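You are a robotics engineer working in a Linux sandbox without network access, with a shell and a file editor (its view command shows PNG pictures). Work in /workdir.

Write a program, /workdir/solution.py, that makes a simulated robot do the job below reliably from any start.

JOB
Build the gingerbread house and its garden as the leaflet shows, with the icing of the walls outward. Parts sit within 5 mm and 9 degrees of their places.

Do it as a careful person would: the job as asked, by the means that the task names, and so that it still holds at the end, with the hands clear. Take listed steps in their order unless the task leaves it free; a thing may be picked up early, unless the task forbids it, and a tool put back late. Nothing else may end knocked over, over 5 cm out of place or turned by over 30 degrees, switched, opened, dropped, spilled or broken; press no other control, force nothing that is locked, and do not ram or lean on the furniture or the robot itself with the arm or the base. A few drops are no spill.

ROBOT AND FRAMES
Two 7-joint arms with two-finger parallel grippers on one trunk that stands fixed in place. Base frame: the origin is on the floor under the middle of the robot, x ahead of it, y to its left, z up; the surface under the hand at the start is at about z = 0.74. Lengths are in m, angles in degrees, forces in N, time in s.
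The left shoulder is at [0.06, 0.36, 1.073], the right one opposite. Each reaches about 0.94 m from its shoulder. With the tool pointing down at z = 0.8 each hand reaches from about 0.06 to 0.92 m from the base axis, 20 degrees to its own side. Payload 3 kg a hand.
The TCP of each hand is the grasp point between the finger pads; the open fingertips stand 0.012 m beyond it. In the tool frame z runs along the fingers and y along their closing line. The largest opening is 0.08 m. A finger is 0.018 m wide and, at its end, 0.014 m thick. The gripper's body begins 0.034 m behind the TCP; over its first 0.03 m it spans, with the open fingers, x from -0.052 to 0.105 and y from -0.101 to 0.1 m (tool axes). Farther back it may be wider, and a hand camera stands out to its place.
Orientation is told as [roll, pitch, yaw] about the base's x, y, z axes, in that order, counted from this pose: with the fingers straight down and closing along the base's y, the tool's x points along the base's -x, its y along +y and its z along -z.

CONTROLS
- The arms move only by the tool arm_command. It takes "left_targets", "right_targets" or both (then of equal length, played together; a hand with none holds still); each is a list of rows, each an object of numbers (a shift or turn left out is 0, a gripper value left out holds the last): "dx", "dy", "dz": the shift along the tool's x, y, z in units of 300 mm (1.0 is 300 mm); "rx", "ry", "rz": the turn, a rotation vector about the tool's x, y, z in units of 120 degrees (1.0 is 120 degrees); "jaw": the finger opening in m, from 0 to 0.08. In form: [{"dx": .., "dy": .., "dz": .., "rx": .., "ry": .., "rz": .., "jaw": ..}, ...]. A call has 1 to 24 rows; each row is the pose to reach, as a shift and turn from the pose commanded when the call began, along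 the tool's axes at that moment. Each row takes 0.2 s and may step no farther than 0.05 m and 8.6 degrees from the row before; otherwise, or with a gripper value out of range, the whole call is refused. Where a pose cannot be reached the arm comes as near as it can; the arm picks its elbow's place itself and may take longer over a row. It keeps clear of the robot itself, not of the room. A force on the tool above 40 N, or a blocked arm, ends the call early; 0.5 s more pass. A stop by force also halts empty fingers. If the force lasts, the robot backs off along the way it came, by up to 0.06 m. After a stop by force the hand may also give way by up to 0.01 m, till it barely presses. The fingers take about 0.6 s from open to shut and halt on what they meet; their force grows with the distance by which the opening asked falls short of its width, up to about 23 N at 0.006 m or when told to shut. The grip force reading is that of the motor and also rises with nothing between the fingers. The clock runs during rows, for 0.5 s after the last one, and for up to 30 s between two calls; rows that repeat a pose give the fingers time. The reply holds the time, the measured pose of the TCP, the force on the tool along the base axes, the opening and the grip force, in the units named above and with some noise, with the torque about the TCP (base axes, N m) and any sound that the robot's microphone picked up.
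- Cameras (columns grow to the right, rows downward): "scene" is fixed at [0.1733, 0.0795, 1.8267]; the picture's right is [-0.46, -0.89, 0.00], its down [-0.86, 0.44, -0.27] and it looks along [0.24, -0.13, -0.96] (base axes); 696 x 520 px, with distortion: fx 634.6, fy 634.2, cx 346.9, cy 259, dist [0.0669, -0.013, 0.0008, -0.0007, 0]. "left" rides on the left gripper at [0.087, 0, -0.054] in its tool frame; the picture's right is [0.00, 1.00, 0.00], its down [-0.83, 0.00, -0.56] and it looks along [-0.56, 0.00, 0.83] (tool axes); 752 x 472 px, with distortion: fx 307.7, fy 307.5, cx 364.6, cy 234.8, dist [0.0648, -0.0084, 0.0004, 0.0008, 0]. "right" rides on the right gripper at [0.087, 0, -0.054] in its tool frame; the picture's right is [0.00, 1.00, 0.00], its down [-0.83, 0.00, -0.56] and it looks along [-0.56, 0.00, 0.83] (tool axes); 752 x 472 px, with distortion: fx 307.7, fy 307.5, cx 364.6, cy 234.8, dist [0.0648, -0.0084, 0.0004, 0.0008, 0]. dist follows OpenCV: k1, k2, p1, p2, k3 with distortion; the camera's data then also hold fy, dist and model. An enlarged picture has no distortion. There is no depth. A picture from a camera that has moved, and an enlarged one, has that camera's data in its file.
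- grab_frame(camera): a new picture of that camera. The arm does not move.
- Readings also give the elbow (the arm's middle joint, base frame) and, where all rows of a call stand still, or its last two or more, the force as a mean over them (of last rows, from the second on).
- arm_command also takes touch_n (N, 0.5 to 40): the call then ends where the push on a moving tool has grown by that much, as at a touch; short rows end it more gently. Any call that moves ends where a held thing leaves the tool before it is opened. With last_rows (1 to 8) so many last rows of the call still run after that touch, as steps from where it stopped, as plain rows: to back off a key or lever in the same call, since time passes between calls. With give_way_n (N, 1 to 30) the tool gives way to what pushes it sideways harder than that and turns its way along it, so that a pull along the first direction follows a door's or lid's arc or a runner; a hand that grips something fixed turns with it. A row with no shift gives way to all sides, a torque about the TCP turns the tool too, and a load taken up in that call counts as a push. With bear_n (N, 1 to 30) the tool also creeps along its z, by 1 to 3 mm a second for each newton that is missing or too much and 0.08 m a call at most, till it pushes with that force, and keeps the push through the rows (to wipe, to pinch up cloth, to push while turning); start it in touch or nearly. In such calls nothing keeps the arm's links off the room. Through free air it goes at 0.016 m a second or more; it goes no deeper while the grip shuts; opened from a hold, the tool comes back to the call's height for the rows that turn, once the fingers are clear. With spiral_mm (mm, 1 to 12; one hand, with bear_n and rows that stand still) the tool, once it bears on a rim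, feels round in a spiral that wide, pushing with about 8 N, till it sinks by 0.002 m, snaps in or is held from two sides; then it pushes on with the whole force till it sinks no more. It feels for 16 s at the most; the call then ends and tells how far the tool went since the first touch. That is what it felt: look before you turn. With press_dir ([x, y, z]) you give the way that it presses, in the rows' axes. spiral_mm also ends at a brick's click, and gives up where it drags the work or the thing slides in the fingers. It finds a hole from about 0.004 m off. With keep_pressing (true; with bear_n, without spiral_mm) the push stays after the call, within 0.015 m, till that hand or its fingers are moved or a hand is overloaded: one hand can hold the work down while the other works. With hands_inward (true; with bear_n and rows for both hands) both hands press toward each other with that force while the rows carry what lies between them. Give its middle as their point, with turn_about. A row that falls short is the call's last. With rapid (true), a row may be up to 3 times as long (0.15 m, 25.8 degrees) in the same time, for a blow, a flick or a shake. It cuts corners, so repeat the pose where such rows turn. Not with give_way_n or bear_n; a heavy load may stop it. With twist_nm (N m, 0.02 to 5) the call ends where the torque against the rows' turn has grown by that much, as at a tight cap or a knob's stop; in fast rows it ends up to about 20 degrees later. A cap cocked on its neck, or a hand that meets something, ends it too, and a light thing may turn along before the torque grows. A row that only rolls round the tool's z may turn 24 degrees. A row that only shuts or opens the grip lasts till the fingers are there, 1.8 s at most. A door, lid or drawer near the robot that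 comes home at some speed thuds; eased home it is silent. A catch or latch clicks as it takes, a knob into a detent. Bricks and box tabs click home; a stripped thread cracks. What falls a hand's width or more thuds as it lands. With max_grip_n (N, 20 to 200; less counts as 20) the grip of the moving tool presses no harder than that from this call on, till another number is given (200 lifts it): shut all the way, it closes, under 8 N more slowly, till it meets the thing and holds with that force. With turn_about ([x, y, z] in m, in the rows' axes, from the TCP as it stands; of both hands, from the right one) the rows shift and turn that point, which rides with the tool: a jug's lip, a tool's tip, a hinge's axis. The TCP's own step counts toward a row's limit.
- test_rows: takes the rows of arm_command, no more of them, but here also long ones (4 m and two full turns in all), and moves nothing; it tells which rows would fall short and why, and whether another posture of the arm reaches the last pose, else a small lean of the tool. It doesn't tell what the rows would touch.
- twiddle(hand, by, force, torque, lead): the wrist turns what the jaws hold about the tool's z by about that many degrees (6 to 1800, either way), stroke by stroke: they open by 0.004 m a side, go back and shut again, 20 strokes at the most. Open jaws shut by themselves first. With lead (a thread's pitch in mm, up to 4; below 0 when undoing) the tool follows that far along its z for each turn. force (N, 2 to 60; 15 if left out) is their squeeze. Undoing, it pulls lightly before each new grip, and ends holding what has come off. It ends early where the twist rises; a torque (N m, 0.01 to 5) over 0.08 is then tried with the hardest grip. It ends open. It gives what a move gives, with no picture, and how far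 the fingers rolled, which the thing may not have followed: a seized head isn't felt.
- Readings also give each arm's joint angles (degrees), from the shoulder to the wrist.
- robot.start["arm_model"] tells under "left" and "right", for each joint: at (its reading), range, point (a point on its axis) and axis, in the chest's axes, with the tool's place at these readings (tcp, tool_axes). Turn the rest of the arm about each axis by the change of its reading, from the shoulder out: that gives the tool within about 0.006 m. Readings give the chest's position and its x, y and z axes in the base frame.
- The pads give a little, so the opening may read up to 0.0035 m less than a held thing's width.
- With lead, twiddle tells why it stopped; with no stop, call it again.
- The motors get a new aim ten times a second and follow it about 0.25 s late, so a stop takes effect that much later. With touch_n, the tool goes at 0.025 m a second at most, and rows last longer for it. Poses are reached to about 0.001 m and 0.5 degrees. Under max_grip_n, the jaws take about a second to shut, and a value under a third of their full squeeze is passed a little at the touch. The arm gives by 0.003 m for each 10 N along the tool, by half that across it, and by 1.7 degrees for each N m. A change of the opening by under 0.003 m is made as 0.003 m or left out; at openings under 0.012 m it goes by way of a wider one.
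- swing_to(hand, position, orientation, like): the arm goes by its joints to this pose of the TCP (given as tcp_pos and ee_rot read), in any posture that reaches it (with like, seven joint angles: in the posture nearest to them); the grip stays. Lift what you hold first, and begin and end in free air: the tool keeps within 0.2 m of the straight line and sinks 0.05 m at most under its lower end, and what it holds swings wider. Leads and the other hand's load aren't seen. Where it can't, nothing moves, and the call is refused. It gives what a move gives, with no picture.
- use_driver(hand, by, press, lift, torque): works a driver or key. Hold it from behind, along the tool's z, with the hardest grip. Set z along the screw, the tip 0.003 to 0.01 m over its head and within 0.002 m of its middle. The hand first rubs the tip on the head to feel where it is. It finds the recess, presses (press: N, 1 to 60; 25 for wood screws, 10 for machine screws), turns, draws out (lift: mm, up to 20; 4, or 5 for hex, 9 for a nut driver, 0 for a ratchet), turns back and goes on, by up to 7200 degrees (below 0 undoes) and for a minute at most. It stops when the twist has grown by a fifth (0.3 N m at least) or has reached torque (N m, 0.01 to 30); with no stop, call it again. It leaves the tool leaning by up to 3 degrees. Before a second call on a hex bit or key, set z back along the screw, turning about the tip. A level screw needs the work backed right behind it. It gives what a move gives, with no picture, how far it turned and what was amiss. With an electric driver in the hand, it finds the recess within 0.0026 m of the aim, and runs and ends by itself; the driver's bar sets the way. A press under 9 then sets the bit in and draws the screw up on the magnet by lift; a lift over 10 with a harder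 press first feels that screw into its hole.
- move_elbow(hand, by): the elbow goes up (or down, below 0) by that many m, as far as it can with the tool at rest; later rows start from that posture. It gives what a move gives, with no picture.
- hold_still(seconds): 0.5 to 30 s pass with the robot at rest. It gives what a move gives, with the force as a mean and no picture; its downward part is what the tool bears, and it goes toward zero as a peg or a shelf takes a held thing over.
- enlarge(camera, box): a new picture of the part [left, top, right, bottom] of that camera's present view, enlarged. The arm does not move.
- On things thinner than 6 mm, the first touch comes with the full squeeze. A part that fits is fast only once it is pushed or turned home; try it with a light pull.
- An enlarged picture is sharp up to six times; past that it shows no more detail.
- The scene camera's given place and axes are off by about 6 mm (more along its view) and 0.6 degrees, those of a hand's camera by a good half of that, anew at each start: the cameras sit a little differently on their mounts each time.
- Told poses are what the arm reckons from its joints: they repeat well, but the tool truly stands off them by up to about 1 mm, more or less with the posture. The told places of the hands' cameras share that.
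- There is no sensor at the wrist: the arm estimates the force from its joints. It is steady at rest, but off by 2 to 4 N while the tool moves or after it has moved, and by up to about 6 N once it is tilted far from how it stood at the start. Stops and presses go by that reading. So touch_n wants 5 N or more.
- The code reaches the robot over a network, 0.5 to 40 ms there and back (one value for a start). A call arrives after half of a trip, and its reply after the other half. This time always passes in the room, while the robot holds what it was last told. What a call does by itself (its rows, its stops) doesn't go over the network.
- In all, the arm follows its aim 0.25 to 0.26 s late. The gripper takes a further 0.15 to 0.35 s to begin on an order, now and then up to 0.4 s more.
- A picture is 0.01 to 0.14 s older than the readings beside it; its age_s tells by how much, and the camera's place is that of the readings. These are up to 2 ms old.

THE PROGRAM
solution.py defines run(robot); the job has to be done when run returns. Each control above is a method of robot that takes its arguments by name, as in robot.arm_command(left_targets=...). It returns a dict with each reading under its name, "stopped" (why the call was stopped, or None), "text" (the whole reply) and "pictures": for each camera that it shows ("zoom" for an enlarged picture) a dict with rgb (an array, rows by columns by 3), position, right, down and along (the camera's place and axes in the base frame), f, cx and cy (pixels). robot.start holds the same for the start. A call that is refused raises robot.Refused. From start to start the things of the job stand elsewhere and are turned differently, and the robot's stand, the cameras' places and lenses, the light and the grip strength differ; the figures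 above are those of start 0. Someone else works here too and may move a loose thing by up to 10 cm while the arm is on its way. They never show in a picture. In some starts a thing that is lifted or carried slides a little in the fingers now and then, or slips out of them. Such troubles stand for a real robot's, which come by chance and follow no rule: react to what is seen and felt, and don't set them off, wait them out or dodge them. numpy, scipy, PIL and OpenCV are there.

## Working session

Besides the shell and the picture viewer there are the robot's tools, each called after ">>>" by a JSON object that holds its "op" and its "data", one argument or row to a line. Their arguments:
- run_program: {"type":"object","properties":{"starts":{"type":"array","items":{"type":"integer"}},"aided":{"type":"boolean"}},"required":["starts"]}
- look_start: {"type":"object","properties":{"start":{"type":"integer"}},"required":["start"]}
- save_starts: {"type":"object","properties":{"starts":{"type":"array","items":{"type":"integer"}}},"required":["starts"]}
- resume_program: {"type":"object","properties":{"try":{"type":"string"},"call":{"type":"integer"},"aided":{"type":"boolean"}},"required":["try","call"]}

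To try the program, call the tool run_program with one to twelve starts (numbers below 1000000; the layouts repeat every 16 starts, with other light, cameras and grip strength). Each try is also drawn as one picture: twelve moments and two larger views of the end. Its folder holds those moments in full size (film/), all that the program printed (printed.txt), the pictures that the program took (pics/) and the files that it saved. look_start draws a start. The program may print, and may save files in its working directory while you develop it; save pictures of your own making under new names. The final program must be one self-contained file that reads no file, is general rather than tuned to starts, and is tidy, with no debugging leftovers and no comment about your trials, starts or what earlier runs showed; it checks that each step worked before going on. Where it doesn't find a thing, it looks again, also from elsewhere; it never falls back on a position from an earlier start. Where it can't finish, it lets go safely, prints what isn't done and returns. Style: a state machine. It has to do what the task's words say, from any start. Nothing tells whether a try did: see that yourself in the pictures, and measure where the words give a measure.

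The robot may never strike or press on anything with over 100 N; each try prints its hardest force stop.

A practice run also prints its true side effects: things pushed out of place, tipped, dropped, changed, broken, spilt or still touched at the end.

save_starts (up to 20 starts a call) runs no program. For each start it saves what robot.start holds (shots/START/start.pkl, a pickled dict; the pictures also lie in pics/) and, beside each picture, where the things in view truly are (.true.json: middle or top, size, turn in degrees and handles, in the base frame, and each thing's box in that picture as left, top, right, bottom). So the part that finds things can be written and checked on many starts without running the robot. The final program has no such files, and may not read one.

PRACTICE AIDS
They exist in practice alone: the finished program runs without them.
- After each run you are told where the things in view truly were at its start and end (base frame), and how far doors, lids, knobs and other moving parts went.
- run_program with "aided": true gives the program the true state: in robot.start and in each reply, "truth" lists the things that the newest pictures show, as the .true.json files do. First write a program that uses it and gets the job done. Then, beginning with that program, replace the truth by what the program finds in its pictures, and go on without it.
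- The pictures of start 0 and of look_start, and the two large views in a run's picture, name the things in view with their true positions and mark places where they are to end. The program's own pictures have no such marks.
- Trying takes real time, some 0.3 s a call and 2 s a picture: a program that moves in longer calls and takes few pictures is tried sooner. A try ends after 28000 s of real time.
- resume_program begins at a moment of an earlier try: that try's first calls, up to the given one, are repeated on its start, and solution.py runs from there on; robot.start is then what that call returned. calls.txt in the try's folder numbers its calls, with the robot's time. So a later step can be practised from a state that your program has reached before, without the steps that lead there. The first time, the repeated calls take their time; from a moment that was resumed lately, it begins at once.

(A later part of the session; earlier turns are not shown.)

```bash
cd /workdir && cat dev/src/65_world.py
```

```text
# ---------------------------------------------------------------------------------------- world

class World:
    """What is believed about the things on the table, and the looks that keep the belief true."""

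    TABLE = ((150, 950), (-750, 750))
    OVERLOOKS = ((480, 240, 1120), (400, 300, 1200), (560, 200, 1180))
    GAUGE_VIEWS = ((0, 0), (45, 39), (-45, 44), (-135, 34), (-90, 4), (-90, 35), (90, 30))
    STANDING = (1.5, 1.5, 0.5, 1.5, 1.0, 1.5)

    def __init__(self, rig):
        self.rig, self.arms = rig, rig.arms
        self.base, self.rack, self.board = self.slabs = [Body(BASE), Body(RACK), Body(BOARD)]
        self.parts, self.leaflets, self.table = [], [], 740.0

    def scene(self, *without):
        return [body for body in self.slabs + self.parts if body.pose is not None and body not in without]

    def unbuilt(self):
        return [part for part in self.parts if part.step is None]

    def waiting(self):
        """The parts that are in sight, not held and not yet built in."""
        return [part for part in self.unbuilt() if part.pose is not None and all(part is not arm.load for arm in self.arms)]

    def floor(self, points):
        return ground(points, self.slabs, self.table)

    def relief(self, *without, extra=(), way=UP):
        beside = [] if self.rack.pose is None else [Body(NEIGHBOURS, self.rack.pose)]
        return Relief([*self.scene(*without), *self.leaflets, *beside, *extra], self.table, way)

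    def planner(self, arm):
        return Planner(arm, self.relief(arm.load))

    def nearest_arms(self, point):
        return self.arms if point[1] > self.base.centre[1] else self.arms[::-1]

    def shift(self, slab, pose):
        """Believes the slab to be at the pose, with all that stands in it."""
        for part in self.scene(*self.slabs):
            if part.slab is slab:
                part.pose = pose @ inverse(slab.pose) @ part.pose
        slab.pose = pose

    def park(self, arm):
        """Takes the arm out of the way, up and to its own side; the other one first if that is the only way."""
        for mover in (arm, arm.other, arm):
            rest = frame((350, 540 * mover.side, 1120), rz=20 * mover.side) @ DOWN
            if (norm(offset(mover.tool, rest)) < 20 or self.planner(mover).go(rest)) and mover is arm:
                return
        raise Setback(f"no free way for the {arm.name} arm")

    def bring(self, arm, tool, joints):
        """Travels with an arm, after taking the other one away if it stands in the way."""
        planner = self.planner(arm)
        if planner.slack(joints[None], True).any() or not planner.way(arm.joints, joints):
            self.park(arm.other)
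        if not planner.visit([(tool, joints)]):
            self.park(arm.other)
            if not planner.go(tool):
                raise Setback(f"no free way for the {arm.name} arm")

    def overlook(self):
        """Views from high above, and the rough poses of the base, the rack and the board in them."""
        views, known = [], self.base.pose is not None
        yaws = heading(self.base.pose[:3, 0]) + np.arange(-45, 46, 3) if known else range(0, 360, 3)
        for x, y, z in self.OVERLOOKS:
            for arm in self.arms:
                self.planner(arm).go(frame((x, y * arm.side, z), ry=20) @ DOWN)
            views += [arm.look() for arm in self.arms]
            base = match_template(views, WHITE, self.table + BASE_HEIGHT, slab_template(BASE), self.TABLE, 4, yaws)
            trays = match_template(views, WOOD | GINGER, self.table + TRAY_HEIGHT, slab_template(RACK), self.TABLE, 4,
                                   range(-180, 0, 3), 2)
            found = base + sorted(trays, key=lambda peak: -peak[1][1, 3])
            if min(score for score, _ in found) > (0.15 if known else 0.3):
                return views, [fit(Body(slab.shape, pose), views, [], SLIDING, (12, 6, 4)).pose
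                               for slab, (_, pose) in zip(self.slabs, found)]
        raise Setback("the base, the rack and the board were not all found")

    def recheck(self):
        """Looks whether the base, the rack or the board has been moved, and follows it.  Returns whether one has."""
        moves = [(slab, pose) for slab, pose in zip(self.slabs, self.overlook()[1])
                 if norm(offset(slab.pose, pose) / (6, 6, 20, 9, 9, 2.5)) > 1]
        for slab, pose in moves:
            self.shift(slab, pose)
        for slab, _ in moves:
            self.sweep(slab, self.waiting())
        return bool(moves)

    def gauge(self, arm):
        """Views of the empty base from several sides, each with the base's fit in it."""
        shots, planner = [], self.planner(arm)
        for yaw, slant in self.GAUGE_VIEWS:
            tool = planner.aimed(self.base.pose[:3, 3], 270, yaw * arm.side, slant)
            if len(shots) < 5 and planner.go(tool):
                view = arm.look()
                found = fit(self.base, [view], [], (10, 10, 8, 0.7, 0.7, 3), (12, 6, 3))
                found = fit(Body(BASE, found.pose), [view], [], FREE, (2, 1.5))
                if found.quality > 0.4:
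                    shots.append((view, found))
        if len(shots) < 3:
            raise Setback(f"the {arm.name} camera did not see the base well")
        return shots

    def survey(self):
        """Finds the slabs, calibrates the cameras on the base and then finds the leaflets and the parts."""
        self.parts = []
        views, (self.base.pose, self.rack.pose, self.board.pose) = self.overlook()
        views = dict(zip(views, itertools.cycle(self.arms)))
        back = moved(self.base.pose, BASE.corners)[:, 0].max()
        self.leaflets = [Body(LEAFLET, frame((back + 20, y, self.table), rz=-90)) for y in (-460, 0, 460)]
        shots = []
        for arm in self.arms[::-1]:
            self.park(arm.other)
            shots += [(arm, view, found) for view, found in self.gauge(arm)]
        mounts, shifts, self.base.pose = calibrate([(self.arms.index(arm), view.pose, found) for arm, view, found in shots],
                                                   self.base.pose)
        self.table = self.base.pose[2, 3] - BASE_HEIGHT
        self.rack.pose[2, 3] = self.board.pose[2, 3] = self.table + TRAY_HEIGHT
        views.update({view: arm for arm, view, _ in shots})
        for arm, mount, shift in zip(self.arms, mounts, shifts):
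            whites = [view.tint(moved(found.pose, BASE.core * (1, 1, 0))) for by, view, found in shots if by is arm]
            gain = 1 / np.median(whites, 0)
            arm.mount, arm.shift, arm.gain = arm.mount @ mount, arm.shift + shift, arm.gain * gain
            for view in (view for view, by in views.items() if by is arm):
                view.pose, view.rgb, view.maps = shifted(view.pose @ mount, shift), view.rgb * np.float32(gain), {}
        peaks = match_template(list(views), WHITE, self.table, leaflet_template, ((back - 40, 1000), (-700, 900)), 4,
                               range(-130, -50, 2), 2)
        self.leaflets = [Body(LEAFLET, pose) for score, pose in peaks if score > 0.55] or self.leaflets
        for slab, kit in ((self.rack, RACK_PARTS), (self.board, BOARD_PARTS)):
            self.parts += [Part(kind, None if home is None else slab, None if home is None else slab.pose @ home)
                           for kind, home in kit]
        self.sweep(self.rack, self.parts[:len(RACK_PARTS)])
        self.sweep(self.board, self.parts[len(RACK_PARTS):])

    def sweep(self, slab, parts, aside=(0, 0, 0)):
        """Looks over a slab, or beside it, from three sides, and finds the parts anew."""
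        middle = slab.pose[:3, 3] + (-20, 25 * (slab is self.board), 0) + aside
        points = middle + box((-120, 0, 120), (-150, 0, 150), (25,))
        views = self.views_of(points, self.scene(), 3, (320,), (5, 30), None)
        self.follow(slab, views, 0 if slab is not self.base else 1)
        self.locate(parts, views, middle)

    def locate(self, parts, views, middle):
        """Checks the parts against the views, and searches round the middle for those that are not where they were."""
        for part in parts:
            if part.pose is not None and sum(view.sees(part.marks, self.scene(part), 8).mean() for view in views) > 1.2:
                found = self.fit_part(part, views)
                if found.quality > (0.25 if part.slab else 0.5):
                    part.pose = found.pose
                else:
                    part.pose = part.slab = None
        top = 130 if norm(middle - self.base.centre) < 100 else 80
        area = np.r_[middle[:2] - 260, self.table + 3], np.r_[middle[:2] + 260, self.table + top]
        for part in parts * 2:
            if part.pose is None:
                self.find(part, views, area)
        for part in parts:
            if part.pose is not None:
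                self.face(part, views)

    def vacancies(self, kind):
        """The empty places that are meant for parts of a kind, each as its slab and the pose of a part in it."""
        taken = [part.pose[:3, 3] for part in self.scene(*self.slabs) if part.kind is kind]
        kits = (self.rack, RACK_PARTS), (self.board, BOARD_PARTS), (self.base, [step[:2] for step in STEPS])
        places = [(slab, slab.pose @ home) for slab, kit in kits for owner, home in kit if owner is kind and home is not None]
        return [(slab, pose) for slab, pose in places if all(norm(place - pose[:3, 3]) > 10 for place in taken)]

    def find(self, part, views, area):
        """Looks for a lost part in the empty places that are meant for it, and then all over the area."""
        scene = self.scene()
        for slab, pose in self.vacancies(part.kind):
            found = self.fit_part(Part(part.kind, slab, pose), views)
            if found.quality > 0.55:
                part.pose, part.slab = found.pose, slab
                return
        for found in Search(part.kind, views, scene, self.floor).fits(area)[:3]:
            if found.quality > 0.55 and distance_to(scene, moved(found.pose, part.shape.centre)[None]) > 0:
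                part.pose = found.pose
                part.pose = self.fit_part(part, views).pose
                part.slab = self.holder(part)
                return

    def holder(self, part):
        """The slab in which the part stands, or None."""
        if part.kind.depth > 10 and part.pose[2, 2] > 0.97:
            for slab in self.slabs:
                foot = moved(inverse(slab.pose), part.foot)
                if foot[2] < -7 and (np.abs(foot[:2]) < slab.shape.corners[:, :2].max(0) - 8).all():
                    return slab
        return None

    def face(self, part, views):
        """Believes a wall to be turned round if the views show its icing on the other side."""
        if part.shape in (GABLE, WALL):
            front, back = (sum(view.icing(Body(part.shape, part.pose @ spin), self.scene(part)) for view in views)
                           for spin in part.shape.spins)
            if back > front + 15:
                part.pose = part.pose @ HALF_TURN

    def fit_part(self, part, views):
        """The fit of a part near where it is believed to be, standing in its hole or lying loose."""
        if part.slab is None:
            return refine(part.kind, part.pose, views, self.scene(part), self.floor)
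        if not part.kind.depth:
            return self.judge(part, views)
        spread = self.STANDING if part.shape.colours[0] == GINGER else (1.5, 1.5, 0.7, 3, 3, 20)
        return fit(part, views, self.scene(part), spread, axes=part.mouth)

    def gather(self, views, count, middle, radius, distances, slants, worth, witness=None):
        """Adds views of a place until there are count of them, each from the viewpoint that is then worth most.

        They are taken by the nearer arm if it can, or else by the witness, a planner for the arm that holds nothing.
        """
        for arm in [witness.arm] if witness else sorted(self.nearest_arms(middle), key=lambda arm: bool(arm.load)):
            if len(views) < count and not witness:
                self.park(arm.other)
            planner = witness or self.planner(arm)
            while len(views) < count and planner.visit(planner.viewpoints(middle, distances, slants, worth)):
                views.append(arm.look(middle if radius else None, radius))

    def views_of(self, points, scene, count, distances, slants, radius):
        """Views that show most of the points, from different sides."""
        views, middle = [], points.mean(0)

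        def worth(camera):
            apart = min([angle(middle - camera.origin, middle - view.origin) for view in views], default=0)
            return 4 * camera.sees(points, scene, 8).mean() + 2 * ramp(apart, 0, 60)

        self.gather(views, count, middle, radius, distances, slants, worth)
        if len(views) < 2:
            raise Setback("a place cannot be looked at")
        return views

    def study(self, part):
        """Close views of a part from different sides."""
        return self.views_of(part.marks, self.scene(part), 2, (210, 270), (15, 35, 50), part.shape.radius + 25)

    def examine(self, part, view, witness=None):
        """Two views, corrected by the base, that add most to what a given view tells about a part; and that view."""
        views, scene, point, told = [view] if view else [], self.scene(part) + self.leaflets, part.foot, {}

        def worth(camera):
            told.update({seen: seen.information(part, scene, point) for seen in views if seen not in told})
            known = np.diag([3.0, 3, 3, 6, 6, 6]) ** 2
            known = inverse(inverse(known) + sum(told.values()) + camera.information(part, scene, point))
            return -1.5 * np.log(np.diag(known) @ (1, 1, 0.4, 0.1, 0.1, 0.05 * (len(part.kind.spins) <= 2)))

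        stations = ((300, 380, 460), (45, 57, 68)) if witness else ((230, 300), (20, 40, 58))
        self.gather(views, len(views) + 2, (part.centre + point) / 2, part.shape.radius + 45, *stations, worth, witness)
        for seen in views[bool(view):]:
            self.anchor(seen, point)
        return views[::-1]

    def anchor(self, view, point):
        """Corrects the view's pose by the base as it shows round a point, and returns the correction."""
        found = fit(self.base, [view], self.scene(self.base), (1, 1, 0.7, 0.03, 0.03, 0.15), (3, 2, 1.5), frame(point))
        correction = self.base.pose @ inverse(found.pose)
        view.pose = correction @ view.pose
        return correction

    def follow(self, slab, views, least=1):
        """Follows a slab that was pushed a little, by more than least.  Returns whether the views show it there."""
        found = fit(slab, views, self.scene(slab), (5, 5, 0.7, 0.03, 0.03, 1.5), (10, 5, 2.5, 1.5))
        change, quality = offset(slab.pose, found.pose), found.quality if len(views) > 1 else found.last
        if quality > 0.4 and max(norm(change[:2]) / 2, abs(change[5]) / 0.8) > least:
            self.shift(slab, slab.pose @ frame((*change[:2], 0), rz=change[5]))
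        return quality > 0.4

    def judge(self, part, views):
        """The fit of a part that should be built in."""
        if part.pegged:
            return fit_either(part, views, self.scene(part), (0.5, 0.5, 1, 1.5, 1.5, 3), (0.7, 0.7, 4, 6, 6, 10), 0.05, part.mouth)
        return fit_either(part, views, self.scene(part), (0.7, 0.7, 1, 0.8, 0.8, 1.2), (3, 3, 4, 5, 5, 6),
                          0.2 if part.shape.radius < 20 else 0.08)

    def in_place(self, pose, step, strict):
        """Whether a part at the pose has done the step; strictly, with a margin for the errors of the eye."""
        place = self.base.pose @ step.goal
        shift, turn = difference(step.kind.shape, pose, place)
        return ((shift < 3.8 and turn < 6 if strict else shift < 5 and turn < 9)
                and (len(step.kind.spins) > 1 or pose[:3, 1] @ place[:3, 1] > 0))


class Strategy:
    """Decides by which arm and grip a part is moved, and where it is laid down in between if one grip will not do."""

    def __init__(self, world):
        self.world = world

    def goal(self, step):
        base = self.world.base
        return Target(base.pose @ shifted(step.goal, (step.aside, 0, 0)), base, step.kind.depth, step.kind.drops, step)

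    def planners(self, part, relief):
        return [Planner(arm, relief) for arm in self.world.nearest_arms(part.centre)]

    @staticmethod
    def cheapest(planners, kind, pickings, target, bound=np.inf):
        """The best plan of the nearer arm, unless the other has a much better one; or None."""
        plan = planners[0].plan(kind, pickings, target, bound)
        if not plan or plan.cost > 5:
            return planners[1].plan(kind, pickings, target, plan.cost - 1.5 if plan else bound) or plan
        return plan

    def direct(self, part, target):
        """The plan for bringing the part to the target with one grip, or None."""
        relief = self.world.relief(part)
        return self.cheapest(self.planners(part, relief), part.kind, relief.pickings(part, part.kind.holds), target)

    def ways(self, part):
        """The ways by which a hand may come down to a part: straight and, near the house, leaning away from it."""
        outward = (part.centre - moved(self.world.base.pose, HOUSE))[:2]
        return [UP] + [UP + 0.8 * frame(rz=heading(outward) + yaw)[:3, 0] for yaw in (0, 40, -40) if norm(outward) < 120]

    def pickings(self, part):
        """The part's own holds by which it can be taken; and then a choice of all holds, by all ways."""
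        yield self.world.relief(part).pickings(part, part.kind.holds)
        grips, sorts = part.kind.holds + chance_holds(part.kind.shape), {}
        found = [picking for way in self.ways(part) for picking in self.world.relief(part, way=way).pickings(part, grips)]
        for hold, stances in sorted(found, key=lambda picking: picking[0].cost + picking[1][0].cost):
            sorts.setdefault(tuple(np.round(hold.tool[:3] * (2, 2, 2, 0.04)).ravel()), (hold, stances))
        yield list(sorts.values())[:60]

    def route(self, part, target, shun):
        """The plan for the part's next move toward the target or, with a part to shun, only out of the way; or None."""
        planners = self.planners(part, self.world.relief(part))
        for pickings in filter(None, self.pickings(part)):
            plan = None if shun else self.cheapest(planners, part.kind, pickings, target)
            if not plan and not shun and part.kind.rests is LYING_PLATE:
                plan = self.relay(planners, part, pickings, target)
            if part.detours < 7 and (not plan or (plan.cost > 9 and not plan.relay)):
                plan = self.detour(planners, part, pickings, target, shun, plan.cost + 1 if plan else np.inf) or plan
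            if plan:
                return plan
        return None

    def shelves(self, part, rest, shun):
        """Targets at which the part could be set on the board, the roomiest first; shun is a part to keep away from."""
        board, others = self.world.board, [other for other in self.world.waiting() if other is not part]
        spots = moved(board.pose, box(range(-90, 91, 15), range(-120, 121, 15), (0,)))
        room = np.full(len(spots), 100.0)
        for other in others:
            tall = other is shun or other.marks[:, 2].max() > board.pose[2, 3] + 35
            room = np.minimum(room, norm(spots[:, None, :2] - other.marks[:, :2]).min(1) - 40 * tall)
        room -= norm(spots - board.centre) / 5
        relief, rest = self.world.relief(part), shifted(rest, -moved(rest, part.shape.centre) * (1, 1, 0))
        yaws, used = range(0, 360, 360 if len(part.kind.spins) > 2 and rest[2, 2] > 0.99 else 45), []
        for spot in spots[np.argsort(-room)]:
            if len(used) < 4 and all(norm(spot - other) >= 55 for other in used):
                poses = np.array([frame(spot, rz=heading(board.pose[:3, 0]) + yaw) @ rest for yaw in yaws])
                points = moved(poses, part.shape.skin)
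                fits = ((np.abs(moved(inverse(board.pose), points)[..., :2]) < (112, 147)).all((1, 2))
                        & (relief.clearance(points + 9 * UP) >= 8))
                used += [spot] * bool(fits.any())
                yield from map(Target, poses[fits])

    def refuge(self, arm, width, origin):
        """Where the held part can be put down again: in the hole that it came from, or else on the board."""
        part, planner = arm.load, self.world.planner(arm)
        stages = itertools.chain([origin] if origin else [], *(self.shelves(part, rest, None) for rest in part.layings()))
        for stage in stages:
            if planner.best_stance(planner.relief.placings(part.kind, inverse(arm.held), width, stage)):
                return stage
        raise Setback("there is no place to put the part down")

    def detour(self, planners, part, pickings, target, shun, bound):
        """The plan for setting the part down so that it is easy to bring to the target from there; or None.

        It is set on the board or, if it is pegged and due, stood in its own hole at another turn.
        Where no stage leads on at once, it may still be worth bringing the part out into the open.
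        """
        kind, relief, best = part.kind, planners[0].relief, None
        usable = [hold for hold in kind.holds if relief.placings(kind, hold.tool, hold.width, target)]
        dead_end = 30 if shun or not part.slab else np.inf
        for rank, rest in enumerate(part.layings() if usable or shun else ()):
            steady = rank < len(kind.layings or kind.rests)
            if (best and bound < 30) or (not steady and (best or bound < dead_end)):
                break
            stages = list(self.shelves(part, rest, shun))
            if part.pegged and not (shun or part.slab or rank):
                stages += [Target(target.pose @ frame(rz=yaw), target.slab, target.depth, target.drops)
                           for yaw in range(45, 360 // len(kind.spins), 45)]
            for stage in stages:
                plan = self.cheapest(planners, kind, pickings, stage, bound)
                if not plan or (best and bound < 30 and best.cost < plan.cost + 0.5 and not stage.slab
                                and norm(best.target.pose[:3, 3] - stage.pose[:3, 3]) > 50):
                    continue
                onward = relief.pickings(Part(kind, stage.slab, stage.pose), usable * steady)
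                onward = self.cheapest(planners, kind, onward, target, bound - plan.cost)
                total = plan.cost + (onward.cost if onward else dead_end + 4 * rank)
                if total < bound:
                    bound, best = total, plan
        return best

    def relay(self, planners, part, pickings, target):
        """The plans of two hands: one lifts a fallen plate and offers it upright, the other takes it on.  Or None."""
        world, relays = self.world, []
        for giver, taker in (planners, planners[::-1]):
            slab = world.rack if taker.arm.side > 0 else world.board
            for (hold, stances), yaw in itertools.product(pickings, range(0, 360, 30)):
                pose = frame((*slab.centre[:2], world.table + 230), rz=yaw)
                tool = pose @ hold.tool
                if tool[1, 2] * taker.arm.side < 0.8 or tool[2, 0] > 0:
                    continue
                pick, posture = giver.best_stance(stances), giver.posture(tool)
                if pick and posture:
                    beside = Relief(hand_bodies(tool, hold.width), world.table)
                    if onward := taker.plan(part.kind, beside.pickings(Part(part.kind, slab, pose), part.kind.holds), target):
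                        cost = hold.cost + pick.cost + posture[0] / 2 + onward.cost
                        relays.append(Plan(cost, giver.arm, hold, pick, target, Relay(tool, posture[1], onward)))
        return min(relays, key=lambda plan: plan.cost, default=None)

    def within_reach(self, part, *without, extra=(), bound=11):
        """Whether the part could be gripped by one of its own holds, with some things taken away and others added."""
        relief = self.world.relief(part, *without, extra=extra)
        planners = self.planners(part, relief)
        return any(planner.best_stance(stances, bound - hold.cost)
                   for hold, stances in relief.pickings(part, part.kind.holds) for planner in planners)

    def obstacle(self, part):
        """The loose or pegged part that has to be moved before this one can be gripped or else dragged; or None."""
        near = sorted((other for other in self.world.waiting()
                       if other is not part and other.detours < 2 and other.slab is not self.world.rack),
                      key=lambda other: norm(other.centre - part.centre) + 100 * (other.kind is CANDY_CANE))[:5]
        for frees, counts in ((self.within_reach, (1, 2, 3)), (self.drag, (0, 1))):
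            for group in itertools.chain(*(itertools.combinations(near, count) for count in counts)):
                if frees(part, *group) and (not group or any(map(self.within_reach, group))):
                    return next(filter(self.within_reach, group), None)
        return None

    def slides(self, part, *without):
        """The paths along the ground after which a part would be easier to grip, each after what it gains.

        A path has to gain at its last two stations, since a dragged part lags behind.
        """
        world, relief, marks = self.world, self.world.relief(part, *without), part.marks
        fixed = [body for body in world.scene(part, *without) if body in world.slabs or body.slab] + world.leaflets
        middle, sunk = marks.mean(0), min(distance_to(fixed, marks), 0.5) - 0.6
        floor = world.floor(middle)
        front = min(middle[0], *(moved(slab.pose, slab.shape.corners)[:, 0].min() for slab in world.slabs))
        yaws = [heading(slab.pose[:3, 0]) + yaw for slab in world.slabs for yaw in range(0, 360, 90)
                if norm(slab.centre - middle) < 220]
        fallen, grips = shifted(part.tipped(1), np.r_[middle[:2], floor]), part.kind.holds[::1 + len(part.kind.holds) // 90]

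        def trouble(shift):
            pickings = relief.pickings(Part(part.kind, None, shifted(fallen, shift) if shift.any() else part.pose), grips)
            return min([14] + [hold.cost + stances[0].cost for hold, stances in pickings]) + 20 * relief.crowding(marks + shift, floor)

        at_first = trouble(0 * UP)
        for yaw in [*range(0, 360, 20), *yaws]:
            path, before = np.outer(range(8, 150, 8), frame(rz=yaw)[:3, 0]), np.inf
            for count, shift in enumerate(path, 1):
                if (middle[0] + shift[0] < front - 1 or distance_to(fixed, marks + shift) < sunk
                        or world.floor(middle + shift + path[0]) < floor - 1):
                    break
                if count in (1, 2, 4, 6, 8, 11, 14, 18):
                    after = trouble(shift)
                    gain, before = at_first - max(before, after) - count / 8, after
                    if gain > 0:
                        yield gain, path[:count]

    def drag(self, part, *without):
        """The arm, the stance and the shift by which fingertips that press on a part can slide it free; or None."""
        tools, costs = pressings(part)
        starts, slides, best, bound = {}, [], None, np.inf
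        for way in self.ways(part) if not part.slab else ():
            relief = self.world.relief(part, *without, way=way)
            room = np.minimum(relief.hand_clearance(tools, 0), relief.hand_clearance(raised(tools, 4), 0))
            if (room >= 0.9).any():
                starts[relief] = np.argsort(costs + tightness(room))[:min(80, (room >= 0.9).sum())], room
        if starts:
            slides = sorted(self.slides(part, *without), key=lambda slide: -slide[0])
        planners = self.planners(part, self.world.relief(part, *without))
        for (gain, path), (relief, (index, room)) in itertools.product(slides, starts.items()):
            if costs[index].min() - gain < bound:
                least = np.min([room[index], *(relief.hand_clearance(shifted(tools[index], shift), 0) for shift in path)], 0)
                totals = costs[index] + tightness(least) + norm(relief.way - UP) - gain
                stances = [Stance(totals[k], raised(tools[index[k]], 4), relief.way) for k in np.argsort(totals)]
                for planner in planners:
                    if stance := planner.best_stance(stances, bound - 0.5):
                        best, bound = Drag(planner.arm, stance, path[-1]), stance.cost
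        return best

    def hindrance(self, step, needed):
        """A loose part to move before the step, as it lies on the base or would be hard to grip afterwards; or None."""
        world, built = self.world, Body(step.kind.shape, self.goal(step).pose)
        loose = [part for part in world.waiting() if not part.slab]
        for part in loose:
            if part is needed or part.detours > 1:
                continue
            if ground(part.centre, [world.base], 0.0):
                return part
            if (part.kind is step.kind or part.detours or norm(part.centre - built.centre) > 220
                    or self.within_reach(part, *loose, extra=[built], bound=7)):
                continue
            if self.within_reach(part, *loose, bound=7) or (
                    not self.within_reach(part, *loose, extra=[built])
                    and (self.within_reach(part, *loose) or not self.within_reach(part, *world.waiting()))):
                return part
        return None
```

```bash
cd /workdir && cat dev/src/70_job.py
```

```text
# ------------------------------------------------------------------------------------------ job

State = Enum("State", "SURVEY NEXT CHOOSE SEARCH STUDY PLAN DRAG PICK HAND_OVER CARRY ALIGN MEASURE SEAT RELEASE "
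                      "VERIFY INSPECT RECOVER LET_GO PARK DONE")


class Job:
    """The state machine.  Each state is a method that returns the next state or raises a Setback."""

    PATIENCE = 12
    SLIP_TURNS = (-32, -17, 17, 32)

    def __init__(self, robot):
        self.world = World(Rig(robot))
        self.strategy = Strategy(self.world)
        self.surveyed, self.inspections = False, 0
        # The present step: the part that it needs, and the part that is being moved for it.
        self.step, self.setbacks, self.searches, self.redone = None, 0, 0, 0
        self.needed = self.part = self.last_seen = None
        # The present move: its plan, where the part came from, and how it is being set down.
        self.route = self.origin = self.arm = self.wide = None
        self.stance = self.seat_pose = self.height = self.failed = None
        self.way, self.drift, self.failures, self.seatings, self.measures, self.short = UP, np.eye(4), 0, 0, 0, 0.0
        self.hold_doubted = self.witnessed = self.base_checked = False

    def run(self):
        state = State.SURVEY
        while state is not State.DONE:
            try:
                state = getattr(self, state.name.lower())()
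            except Setback as setback:
                print(f"{self.step.kind.name if self.step else 'table'}, {state.name.lower()}: {setback}")
                self.setbacks, self.failed = self.setbacks + 1, state
                following = State.RECOVER if self.setbacks < self.PATIENCE + 3 else State.LET_GO
                state = {State.LET_GO: State.PARK, State.PARK: State.DONE}.get(state, following)
        for step in self.steps_left():
            print(f"Not done: {step.kind.name}")

    def steps_left(self):
        return [step for step in STEPS if not any(part.step is step for part in self.world.parts)]

    def candidates(self):
        return [part for part in self.world.unbuilt() if part.kind is self.step.kind]

    @property
    def strict(self):
        """Whether a part that is only just within its bounds is still worth seating anew."""
        return self.redone < 4 and self.setbacks < 7

    # Finding out what to do.

    def survey(self):
        self.world.survey()
        self.surveyed = True
        return State.NEXT

    def next(self):
        left = self.steps_left()
        self.step, self.last_seen = left[0] if left else None, None
        self.setbacks = self.searches = self.redone = 0
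        for arm in self.world.arms:
            arm.mishaps = []
        return State.CHOOSE if left else State.INSPECT

    def choose(self):
        """Of the parts that would do for the step, takes the easiest; but first one that is a hindrance."""
        parts = [part for part in self.candidates() if part.pose is not None]
        if self.setbacks >= self.PATIENCE:
            return State.PARK
        if len(parts) < sum(step.kind is self.step.kind for step in self.steps_left()) and not (parts and self.searches > 3):
            return State.SEARCH
        goal = self.strategy.goal(self.step)

        def effort(part):
            if norm(part.pose[:3, 3] - goal.pose[:3, 3]) < 45:
                return 0
            plan = self.strategy.direct(part, goal)
            return plan.cost if plan else 99 + part.detours // 3 - part.centre[2] / 100 - part.pose[2, 2]

        self.needed = min(parts, key=effort) if len(parts) > 1 else parts[0]
        self.part = self.strategy.hindrance(self.step, self.needed) or self.needed
        return State.PLAN if self.part.slab is self.world.rack else State.STUDY

    def search(self):
        """Looks for the step's parts, first where one was last seen and then farther and farther from there."""
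        world, from_rack = self.world, any(self.step.kind is kind for kind, _ in RACK_PARTS)
        near = self.last_seen if self.last_seen is not None else (world.rack if from_rack else world.board).centre
        places = [(slab, np.array((x, 0, 0))) for slab in world.slabs for x in (0, 150, -150)]
        places += [(world.board, np.array((0, -170, 0))), (world.rack, np.array((0, 170, 0)))]
        places.sort(key=lambda place: norm(place[0].centre + place[1] - near) + norm(place[1]))
        slab, aside = places[self.searches % len(places)]
        self.searches += 1
        if self.searches == 2:
            world.recheck()
        world.sweep(slab, world.unbuilt(), aside)
        if all(part.pose is None for part in self.candidates()):
            raise Setback("not found")
        return State.CHOOSE

    def study(self):
        """Looks closely at the chosen part, to know just how it lies."""
        part = self.part
        if self.setbacks >= self.PATIENCE:
            return State.PARK
        self.last_seen = part.centre
        views = self.world.study(part)
        found = self.world.fit_part(part, views)
        if found.quality > (0.35 if part.slab else 0.55):
            part.pose = found.pose
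            self.world.face(part, views)
            return State.PLAN
        self.setbacks += 0.5
        if self.world.recheck():
            return State.CHOOSE
        part.pose = part.slab = None
        return State.SEARCH

    def plan(self):
        """Plans to bring the part to its place, to set it down in a better way first or to clear what hinders it."""
        part, strategy, due = self.part, self.strategy, self.part is self.needed
        if due and self.world.in_place(part.pose, self.step, self.strict):
            part.slab, part.step = self.world.base, self.step
            return State.NEXT
        goal = strategy.goal(next(step for step in self.steps_left() if step.kind is part.kind))
        self.route = strategy.route(part, goal, None if due else self.needed)
        if self.route:
            return State.PICK
        if strategy.within_reach(part):
            part.detours += 1
            raise Setback(f"no grip would bring the {part.kind.name} to a free place")
        self.part = strategy.obstacle(part) or part
        return State.DRAG if self.part is part else State.STUDY

    # Moving a part.

    def approach(self, arm, stance, opening):
        """Brings the hand over the part and looks at it once more.  Returns the tool's pose for it, None if it is gone."""
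        world, part = self.world, self.part
        self.arm, self.wide, self.way, self.height, self.last_seen = arm, opening, stance.way, None, part.centre
        arm.mishaps.append(stance.tool)
        arm.grip(opening)
        above = shifted(backed_off(stance.tool, self.way), 35 * self.way)
        joints = arm.chain.follow(stance.joints, above)
        world.bring(arm, above, stance.joints if joints is None else joints)
        view = arm.look(part.centre, part.shape.radius + 15)
        found = fit(part, [view], world.scene(part), (1, 1, 0.3, 0.3, 0.3, 1), (4, 2.5, 1.5), frame(part.centre))
        if found.quality < 0.4 and view.fill(part, world.scene(part))[1] > 0.25:
            self.setbacks += 1
            return None
        return shifted(stance.tool, (found.quality > 0.4) * (moved(found.pose, part.shape.centre) - part.centre))

    def drag(self):
        """Slides a part that lies too tight for a grip to where there is room, with the fingertips pressed on its top."""
        world, part, drag = self.world, self.part, self.strategy.drag(self.part)
        part.detours += 1
        if not drag:
            raise Setback(f"no grip would do for the {part.kind.name}")
        arm, tool = drag.arm, self.approach(drag.arm, drag.stance, 0)
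        if tool is None:
            return State.STUDY
        arm.move(backed_off(tool, self.way), 5, touch=10)
        arm.move(tool, 2.5, touch=8)
        arm.glide(raised(tool, -8), 0.8, touch=5)
        arm.glide(raised(arm.tool, -1.2), 0.6)
        arm.glide(shifted(arm.tool, drag.shift), 3, touch=10)
        arm.glide(raised(arm.tool, 4), 2)
        part.pose, self.setbacks = shifted(part.pose, (arm.tool - tool)[:3, 3] * (1, 1, 0)), self.setbacks + 1
        self.open_and_rise()
        slab = min(world.slabs, key=lambda slab: norm(slab.centre - part.centre))
        world.sweep(slab, world.unbuilt(), (part.centre - slab.centre) * (1, 1, 0))
        return State.CHOOSE

    def grasp(self, arm, hold):
        """Closes the fingers on the part, which then is the arm's load."""
        part = self.part
        arm.pinch(hold.width)
        if not (arm.gripping() and -5.5 < arm.opening - hold.width < 2.5 and arm.opening > 2):
            raise Setback(f"the fingers closed to {arm.opening:.0f} mm")
        part.shape = part.kind.shape.squashed(hold.tool[:3, 1], min((arm.opening + 0.3 + arm.squeeze / 50) / hold.width, 1))
        arm.load, arm.held, self.failures, self.seatings, self.drift = part, inverse(hold.tool), 0, 0, np.eye(4)

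    def pick(self):
        """Grips the part and lifts it."""
        part, (_, arm, hold, stance, target, relay) = self.part, self.route
        tool = self.approach(arm, stance, hold.width + 2 * stance.gap)
        if tool is None:
            return State.STUDY
        arm.move(backed_off(tool, self.way), 5, touch=10)
        arm.move(tool, 2.5, touch=8)
        self.grasp(arm, hold)
        arm.mishaps.pop()
        self.hold_doubted, self.base_checked = target.depth > 10 and (part.pegged or not part.slab), False
        self.origin = part.slab and Target(part.pose, part.slab, part.kind.depth, RETURN_DROPS)
        way, part.slab = part.pose[:3, 2] if part.slab and part.kind.depth else self.way, None
        arm.move(shifted(arm.tool, way * 25), 4)
        self.way = UP
        return State.HAND_OVER if relay else State.CARRY

    def hand_over(self):
        """Holds the part upright in the air, and takes it over from above with the other hand."""
        world, part, giver, (offer, posture, onward) = self.world, self.part, self.arm, self.route.relay
        taker, tool, wide = onward.arm, onward.pick.tool, onward.hold.width + 28
        self.check_hold()
        world.park(taker)
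        world.bring(giver, offer, posture)
        self.check_hold()
        taker.grip(wide)
        joints = taker.chain.follow(onward.pick.joints, raised(tool, 200))
        if joints is None or not world.planner(taker).visit([(raised(tool, 200), joints)]):
            raise Setback("the hands cannot meet")
        try:
            taker.move(raised(tool, 50), 15)
            taker.move(tool, 2.5, touch=8)
            self.grasp(taker, onward.hold)
        except Setback:
            taker.grip(wide)
            taker.move(raised(tool, 200))
            raise
        slab, pose = world.vacancies(part.kind)[0]
        self.arm, self.route, self.origin = taker, onward, Target(pose, slab, part.kind.depth, RETURN_DROPS)
        giver.load, self.hold_doubted = None, True
        giver.grip(self.wide)
        giver.move(giver.tool @ frame((0, 0, -60)), 5)
        taker.move(raised(taker.tool, 150))
        return State.CARRY

    def check_hold(self):
        if not self.arm.gripping():
            raise Setback("the part slipped out of the fingers")
        self.part.pose = self.drift @ self.arm.tool @ self.arm.held

    def tool_at(self, height, askew=False):
        """Where the tool has to be told to go for the held part to stand at a height over its place."""
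        middle = frame(self.seat_pose[:3, 3])
        pose = raised(middle @ frame(rz=askew * self.route.target.turn) @ inverse(middle) @ self.seat_pose, height)
        return inverse(self.drift) @ pose @ inverse(self.arm.held)

    def carry(self):
        """Brings the part over its place, to where it hangs clear of all round it."""
        world, arm, part, target = self.world, self.arm, self.part, self.route.target
        self.drift, self.measures, self.witnessed = np.eye(4), 0, False
        self.check_hold()
        planner = world.planner(arm)
        self.stance = planner.best_stance(planner.relief.placings(part.kind, inverse(arm.held), self.route.hold.width, target))
        if not self.stance:
            self.failures += 5
            raise Setback("the part cannot be set down with this grip")
        self.seat_pose, self.wide = self.stance.tool @ arm.held, self.route.hold.width + 2 * self.stance.gap
        heights = np.arange(target.depth + 12 + 20 * self.hold_doubted, 150, 4)
        poses = np.array([self.tool_at(height, True) @ arm.held for height in heights])
        self.height = heights[np.argmax(planner.relief.clearance(moved(poses, part.kind.shape.skin)) >= 7)]
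        above = self.tool_at(self.height, True)
        arm.mishaps.append(self.stance.tool)
        if norm(offset(arm.tool, above)) < 25:
            arm.move(above, 4, touch=10)
        else:
            joints = arm.chain.follow(self.stance.joints, above)
            world.bring(arm, above, self.stance.joints if joints is None else joints)
        arm.mishaps.pop()
        return State.ALIGN

    # Setting a part down.

    def look_at_place(self):
        """The view from the hand.  On the base, it tells how far the hand truly stands off its told pose."""
        world, view, before = self.world, self.arm.look(), self.world.base.pose
        if self.route.target.slab is world.base and angle(view.origin - self.route.target.mouth, UP) < 70:
            if world.follow(world.base, [view]):
                self.seat_pose = world.base.pose @ inverse(before) @ self.seat_pose
                self.drift = world.anchor(view, self.seat_pose[:3, 3])
            elif not self.base_checked:
                self.base_checked = not world.recheck()
                raise Setback("the base was not seen in its place")
        return view

    def looks_at_place(self):
        """The same, after the view of the other hand if that still stands by as a witness."""
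        views = [self.look_at_place()]
        if self.witnessed:
            place = moved(self.seat_pose, self.part.shape.centre)
            views.insert(0, self.arm.other.look(place, self.part.shape.radius + 55))
            self.world.anchor(views[0], place)
        return views

    def has_turned(self, views, margin):
        """Whether the views show the part to have turned in the fingers, as clearly as the margin asks."""
        self.check_hold()
        part, tool, scene = self.part, self.drift @ self.arm.tool, self.world.scene(self.part)
        believed = fit(part, views, scene, (0.5, 0.4, 0.5, 0.4, 0.6, 0.4), (2.5, 1.5), tool)
        rival = max((fit(Body(part.shape, tool @ frame(ry=turn) @ self.arm.held), views, scene, (1, 0.3, 1, 0.4, 4, 0.4),
                         (5, 3, 1.5), tool) for turn in self.SLIP_TURNS), key=lambda found: found.quality * found.support)
        return (rival.quality > believed.quality + margin and rival.support > (1 + margin) * believed.support + 20 * margin
                and difference(part.kind.shape, rival.pose, part.pose)[1] > 8)

    def align(self):
        """Checks the part against its place, and lowers it to just over the mouth."""
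        depth = self.route.target.depth
        self.check_hold()
        if (self.has_turned([self.look_at_place()], 0.2 if self.measures else 0.08) or self.hold_doubted) and self.measures < 2:
            return State.MEASURE
        if self.height < depth + 25:
            return State.SEAT
        self.arm.move(self.tool_at(self.height - 4, True), 3, touch=8)
        self.height = depth + 12
        self.arm.move(self.tool_at(self.height, True), 2.5, touch=7)
        return State.ALIGN

    def measure(self):
        """Finds how the part sits in the fingers, with the other hand's camera looking at it from the side."""
        world, arm, part = self.world, self.arm, self.part
        self.height = max(self.height, self.route.target.depth + 32)
        arm.move(self.tool_at(self.height, True), 5, touch=10)
        view = self.look_at_place()
        self.check_hold()
        witness, tool = world.planner(arm.other), self.drift @ arm.tool
        witness.others = np.array([arm.joints, self.stance.joints])
        views = world.examine(part, view, witness)
        guesses = [(0, part.pose), (0.06, raised(part.pose, -7))]
        guesses += [(0.08, tool @ frame(ry=turn) @ arm.held) for turn in self.SLIP_TURNS]
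        spread = np.array([2, 0.6, 2, 2.5, 5, 2.5]) * (1 if len(views) > 1 else 0.3)
        fits = [(fit(Body(part.shape, pose), views, world.scene(part), spread, (6, 4, 2.5, 1.5), tool), doubt)
                for doubt, pose in guesses]
        found = max(fits, key=lambda pair: pair[0].quality - pair[1] * (1 + 20 / (pair[0].support + 1)))[0]
        if found.quality > 0.35:
            arm.held = inverse(tool) @ found.pose
        self.hold_doubted, self.witnessed, self.measures = False, len(views) > 1, self.measures + 1
        return State.ALIGN

    def seat(self):
        """Lowers the part gently into its place; after two misses, each time a little to another side."""
        arm, target, drop = self.arm, self.route.target, self.stance.drop
        self.seatings += 1
        if self.seatings > 2:
            self.drift = shifted(self.drift, 1.4 * frame(rz=120 * self.seatings)[:3, 0])
        if not target.slab and self.failures:
            arm.glide(self.tool_at(drop), 1.5, 7)
            return State.RELEASE
        if target.turn:
            arm.move(self.tool_at(self.height - 2), 2, touch=10)
        arm.move(self.tool_at(max(target.depth, drop) + 5), 2, touch=7)
        goal = self.tool_at(drop)
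        if not arm.glide(goal, 1.5, 7, self.tool_at(max(target.depth, drop) + 3)) and arm.tool[2, 3] > goal[2, 3] + 2:
            arm.glide(goal, 1.0, 9)
        self.check_hold()
        self.short = arm.tool[2, 3] - goal[2, 3]
        if self.short > np.clip(target.depth - 5.5 - drop, 2.5 if target.slab else 7, 8):
            raise Setback(f"the part was held up {self.short:.0f} mm over its place")
        if target.depth and self.seatings < 4 and self.has_turned(self.looks_at_place(), 0.2):
            raise Setback("the part has turned in the fingers")
        return State.RELEASE

    def open_and_rise(self):
        arm = self.arm
        if arm.load:
            arm.load.shape, arm.load = arm.load.kind.shape, None
        arm.grip(self.wide)
        arm.move(backed_off(arm.tool, self.way), 5)
        arm.move(shifted(arm.tool, 35 * self.way), 10)
        self.way = UP

    def release(self):
        """Lets go.  The lollipop is first leaned on the rim of its wide hole, so that it does not topple across it."""
        arm, part, target = self.arm, self.part, self.route.target
        if part.kind is LOLLY and target.step:
            arm.glide(shifted(arm.tool, 3.3 * unit(np.cross(arm.tool[:3, 1], UP))), 1.2)
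        part.pose, part.slab, part.detours = self.seat_pose, target.slab, part.detours + (not target.step)
        self.open_and_rise()
        if target is self.origin:
            self.last_seen, self.searches = self.world.base.centre, 0
            return State.SEARCH
        return State.VERIFY if target.step else State.CHOOSE

    def verify(self):
        """Checks that the part sits in its place: from the hands as they stand and, in any doubt, from the side."""
        world, part = self.world, self.part
        views = self.looks_at_place()
        part.pose = shifted(self.seat_pose, -self.step.aside * world.base.pose[:3, 0])
        found, bar = world.judge(part, views), 0.6
        if found.quality < bar or self.short > 2 or not world.in_place(found.pose, self.step, True):
            found = world.judge(part, world.examine(part, views[-1]))
            bar = 0.45 if self.short > 2 else 0.2 if part.kind.depth > 10 else 0.38
        if found.quality < bar or not world.in_place(found.pose, self.step, self.strict):
            self.redone += 1
            self.condemn(part, found)
            raise Setback("the part does not sit in its place")
        part.pose, part.step = found.pose, self.step
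        return State.NEXT

    def condemn(self, part, found):
        """Takes back the belief that the part is built in."""
        near = norm(found.pose[:3, 3] - part.pose[:3, 3]) < 12 and part.kind.depth > 10
        part.pose, part.slab, part.step = found.pose if found.quality > 0.4 else None, part.slab if near else None, None

    def inspect(self):
        """Looks over the whole house, and does again what is no longer in its place."""
        world = self.world
        self.inspections += 1
        if self.inspections > 3:
            return State.PARK
        points = np.vstack([part.marks[::8] for part in world.parts])
        views = world.views_of(points, world.scene(), 4, (300,), (30, 50), None)
        if not world.follow(world.base, views) and world.recheck():
            return State.INSPECT
        for view in views:
            world.anchor(view, world.base.centre)
        for part in world.parts:
            found = world.judge(part, views)
            if found.quality < 0.45 or not world.in_place(found.pose, part.step, False):
                closer = world.examine(part, None)
                found = world.judge(part, closer)
                missing = any(fill < 0.4 and shown > 0.3 for fill, shown in (view.fill(part, world.scene(part))
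                                                                             for view in closer))
                if missing or (found.quality > 0.5 and not world.in_place(found.pose, part.step, False)):
                    print(f"{part.kind.name}: no longer in its place")
                    self.condemn(part, found)
        return State.NEXT if self.steps_left() else State.PARK

    # When things go wrong, and at the end.

    def recover(self):
        """After a setback: tries again with the part if it is still held, or puts it back; else begins the step anew."""
        arm = self.arm
        if not self.surveyed:
            return State.SURVEY if self.setbacks < 3 else State.PARK
        if arm and arm.load and arm.gripping():
            if self.height and norm((arm.tool @ arm.held - self.seat_pose)[:2, 3]) < 15:
                arm.move(raised(arm.tool, max(self.tool_at(self.height)[2, 3] - arm.tool[2, 3], 0)), 3)
            self.hold_doubted = True
            self.failures += 2 if self.failed in (State.HAND_OVER, State.CARRY) else 1
            if self.failures >= 5 or (self.setbacks >= self.PATIENCE and self.route.target.step):
                arm.mishaps.append(self.route.pick.tool)
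                self.check_hold()
                untried = self.route.target is not self.origin and self.origin
                self.origin = self.strategy.refuge(arm, self.route.hold.width, untried)
                self.route, self.failures, self.seatings = self.route._replace(target=self.origin, relay=None), 0, 0
            return State.HAND_OVER if self.route.relay else State.CARRY
        if arm and arm.load:
            self.part.pose, self.last_seen, self.searches = None, arm.tool[:3, 3], 0
        if arm and (arm.load or arm.tool[2, 3] < self.world.table + 160):
            self.open_and_rise()
        return State.CHOOSE if self.step else State.INSPECT

    def let_go(self):
        """Lowers what is still held until it touches something, and leaves it there."""
        if self.arm and self.arm.load:
            self.arm.glide(raised(self.arm.tool, self.world.table + 15 - self.arm.tool[2, 3]), 3, touch=6)
            self.open_and_rise()
        return State.PARK

    def park(self):
        for arm in self.world.arms:
            self.world.park(arm)
        return State.DONE


def run(robot):
    Job(robot).run()
```

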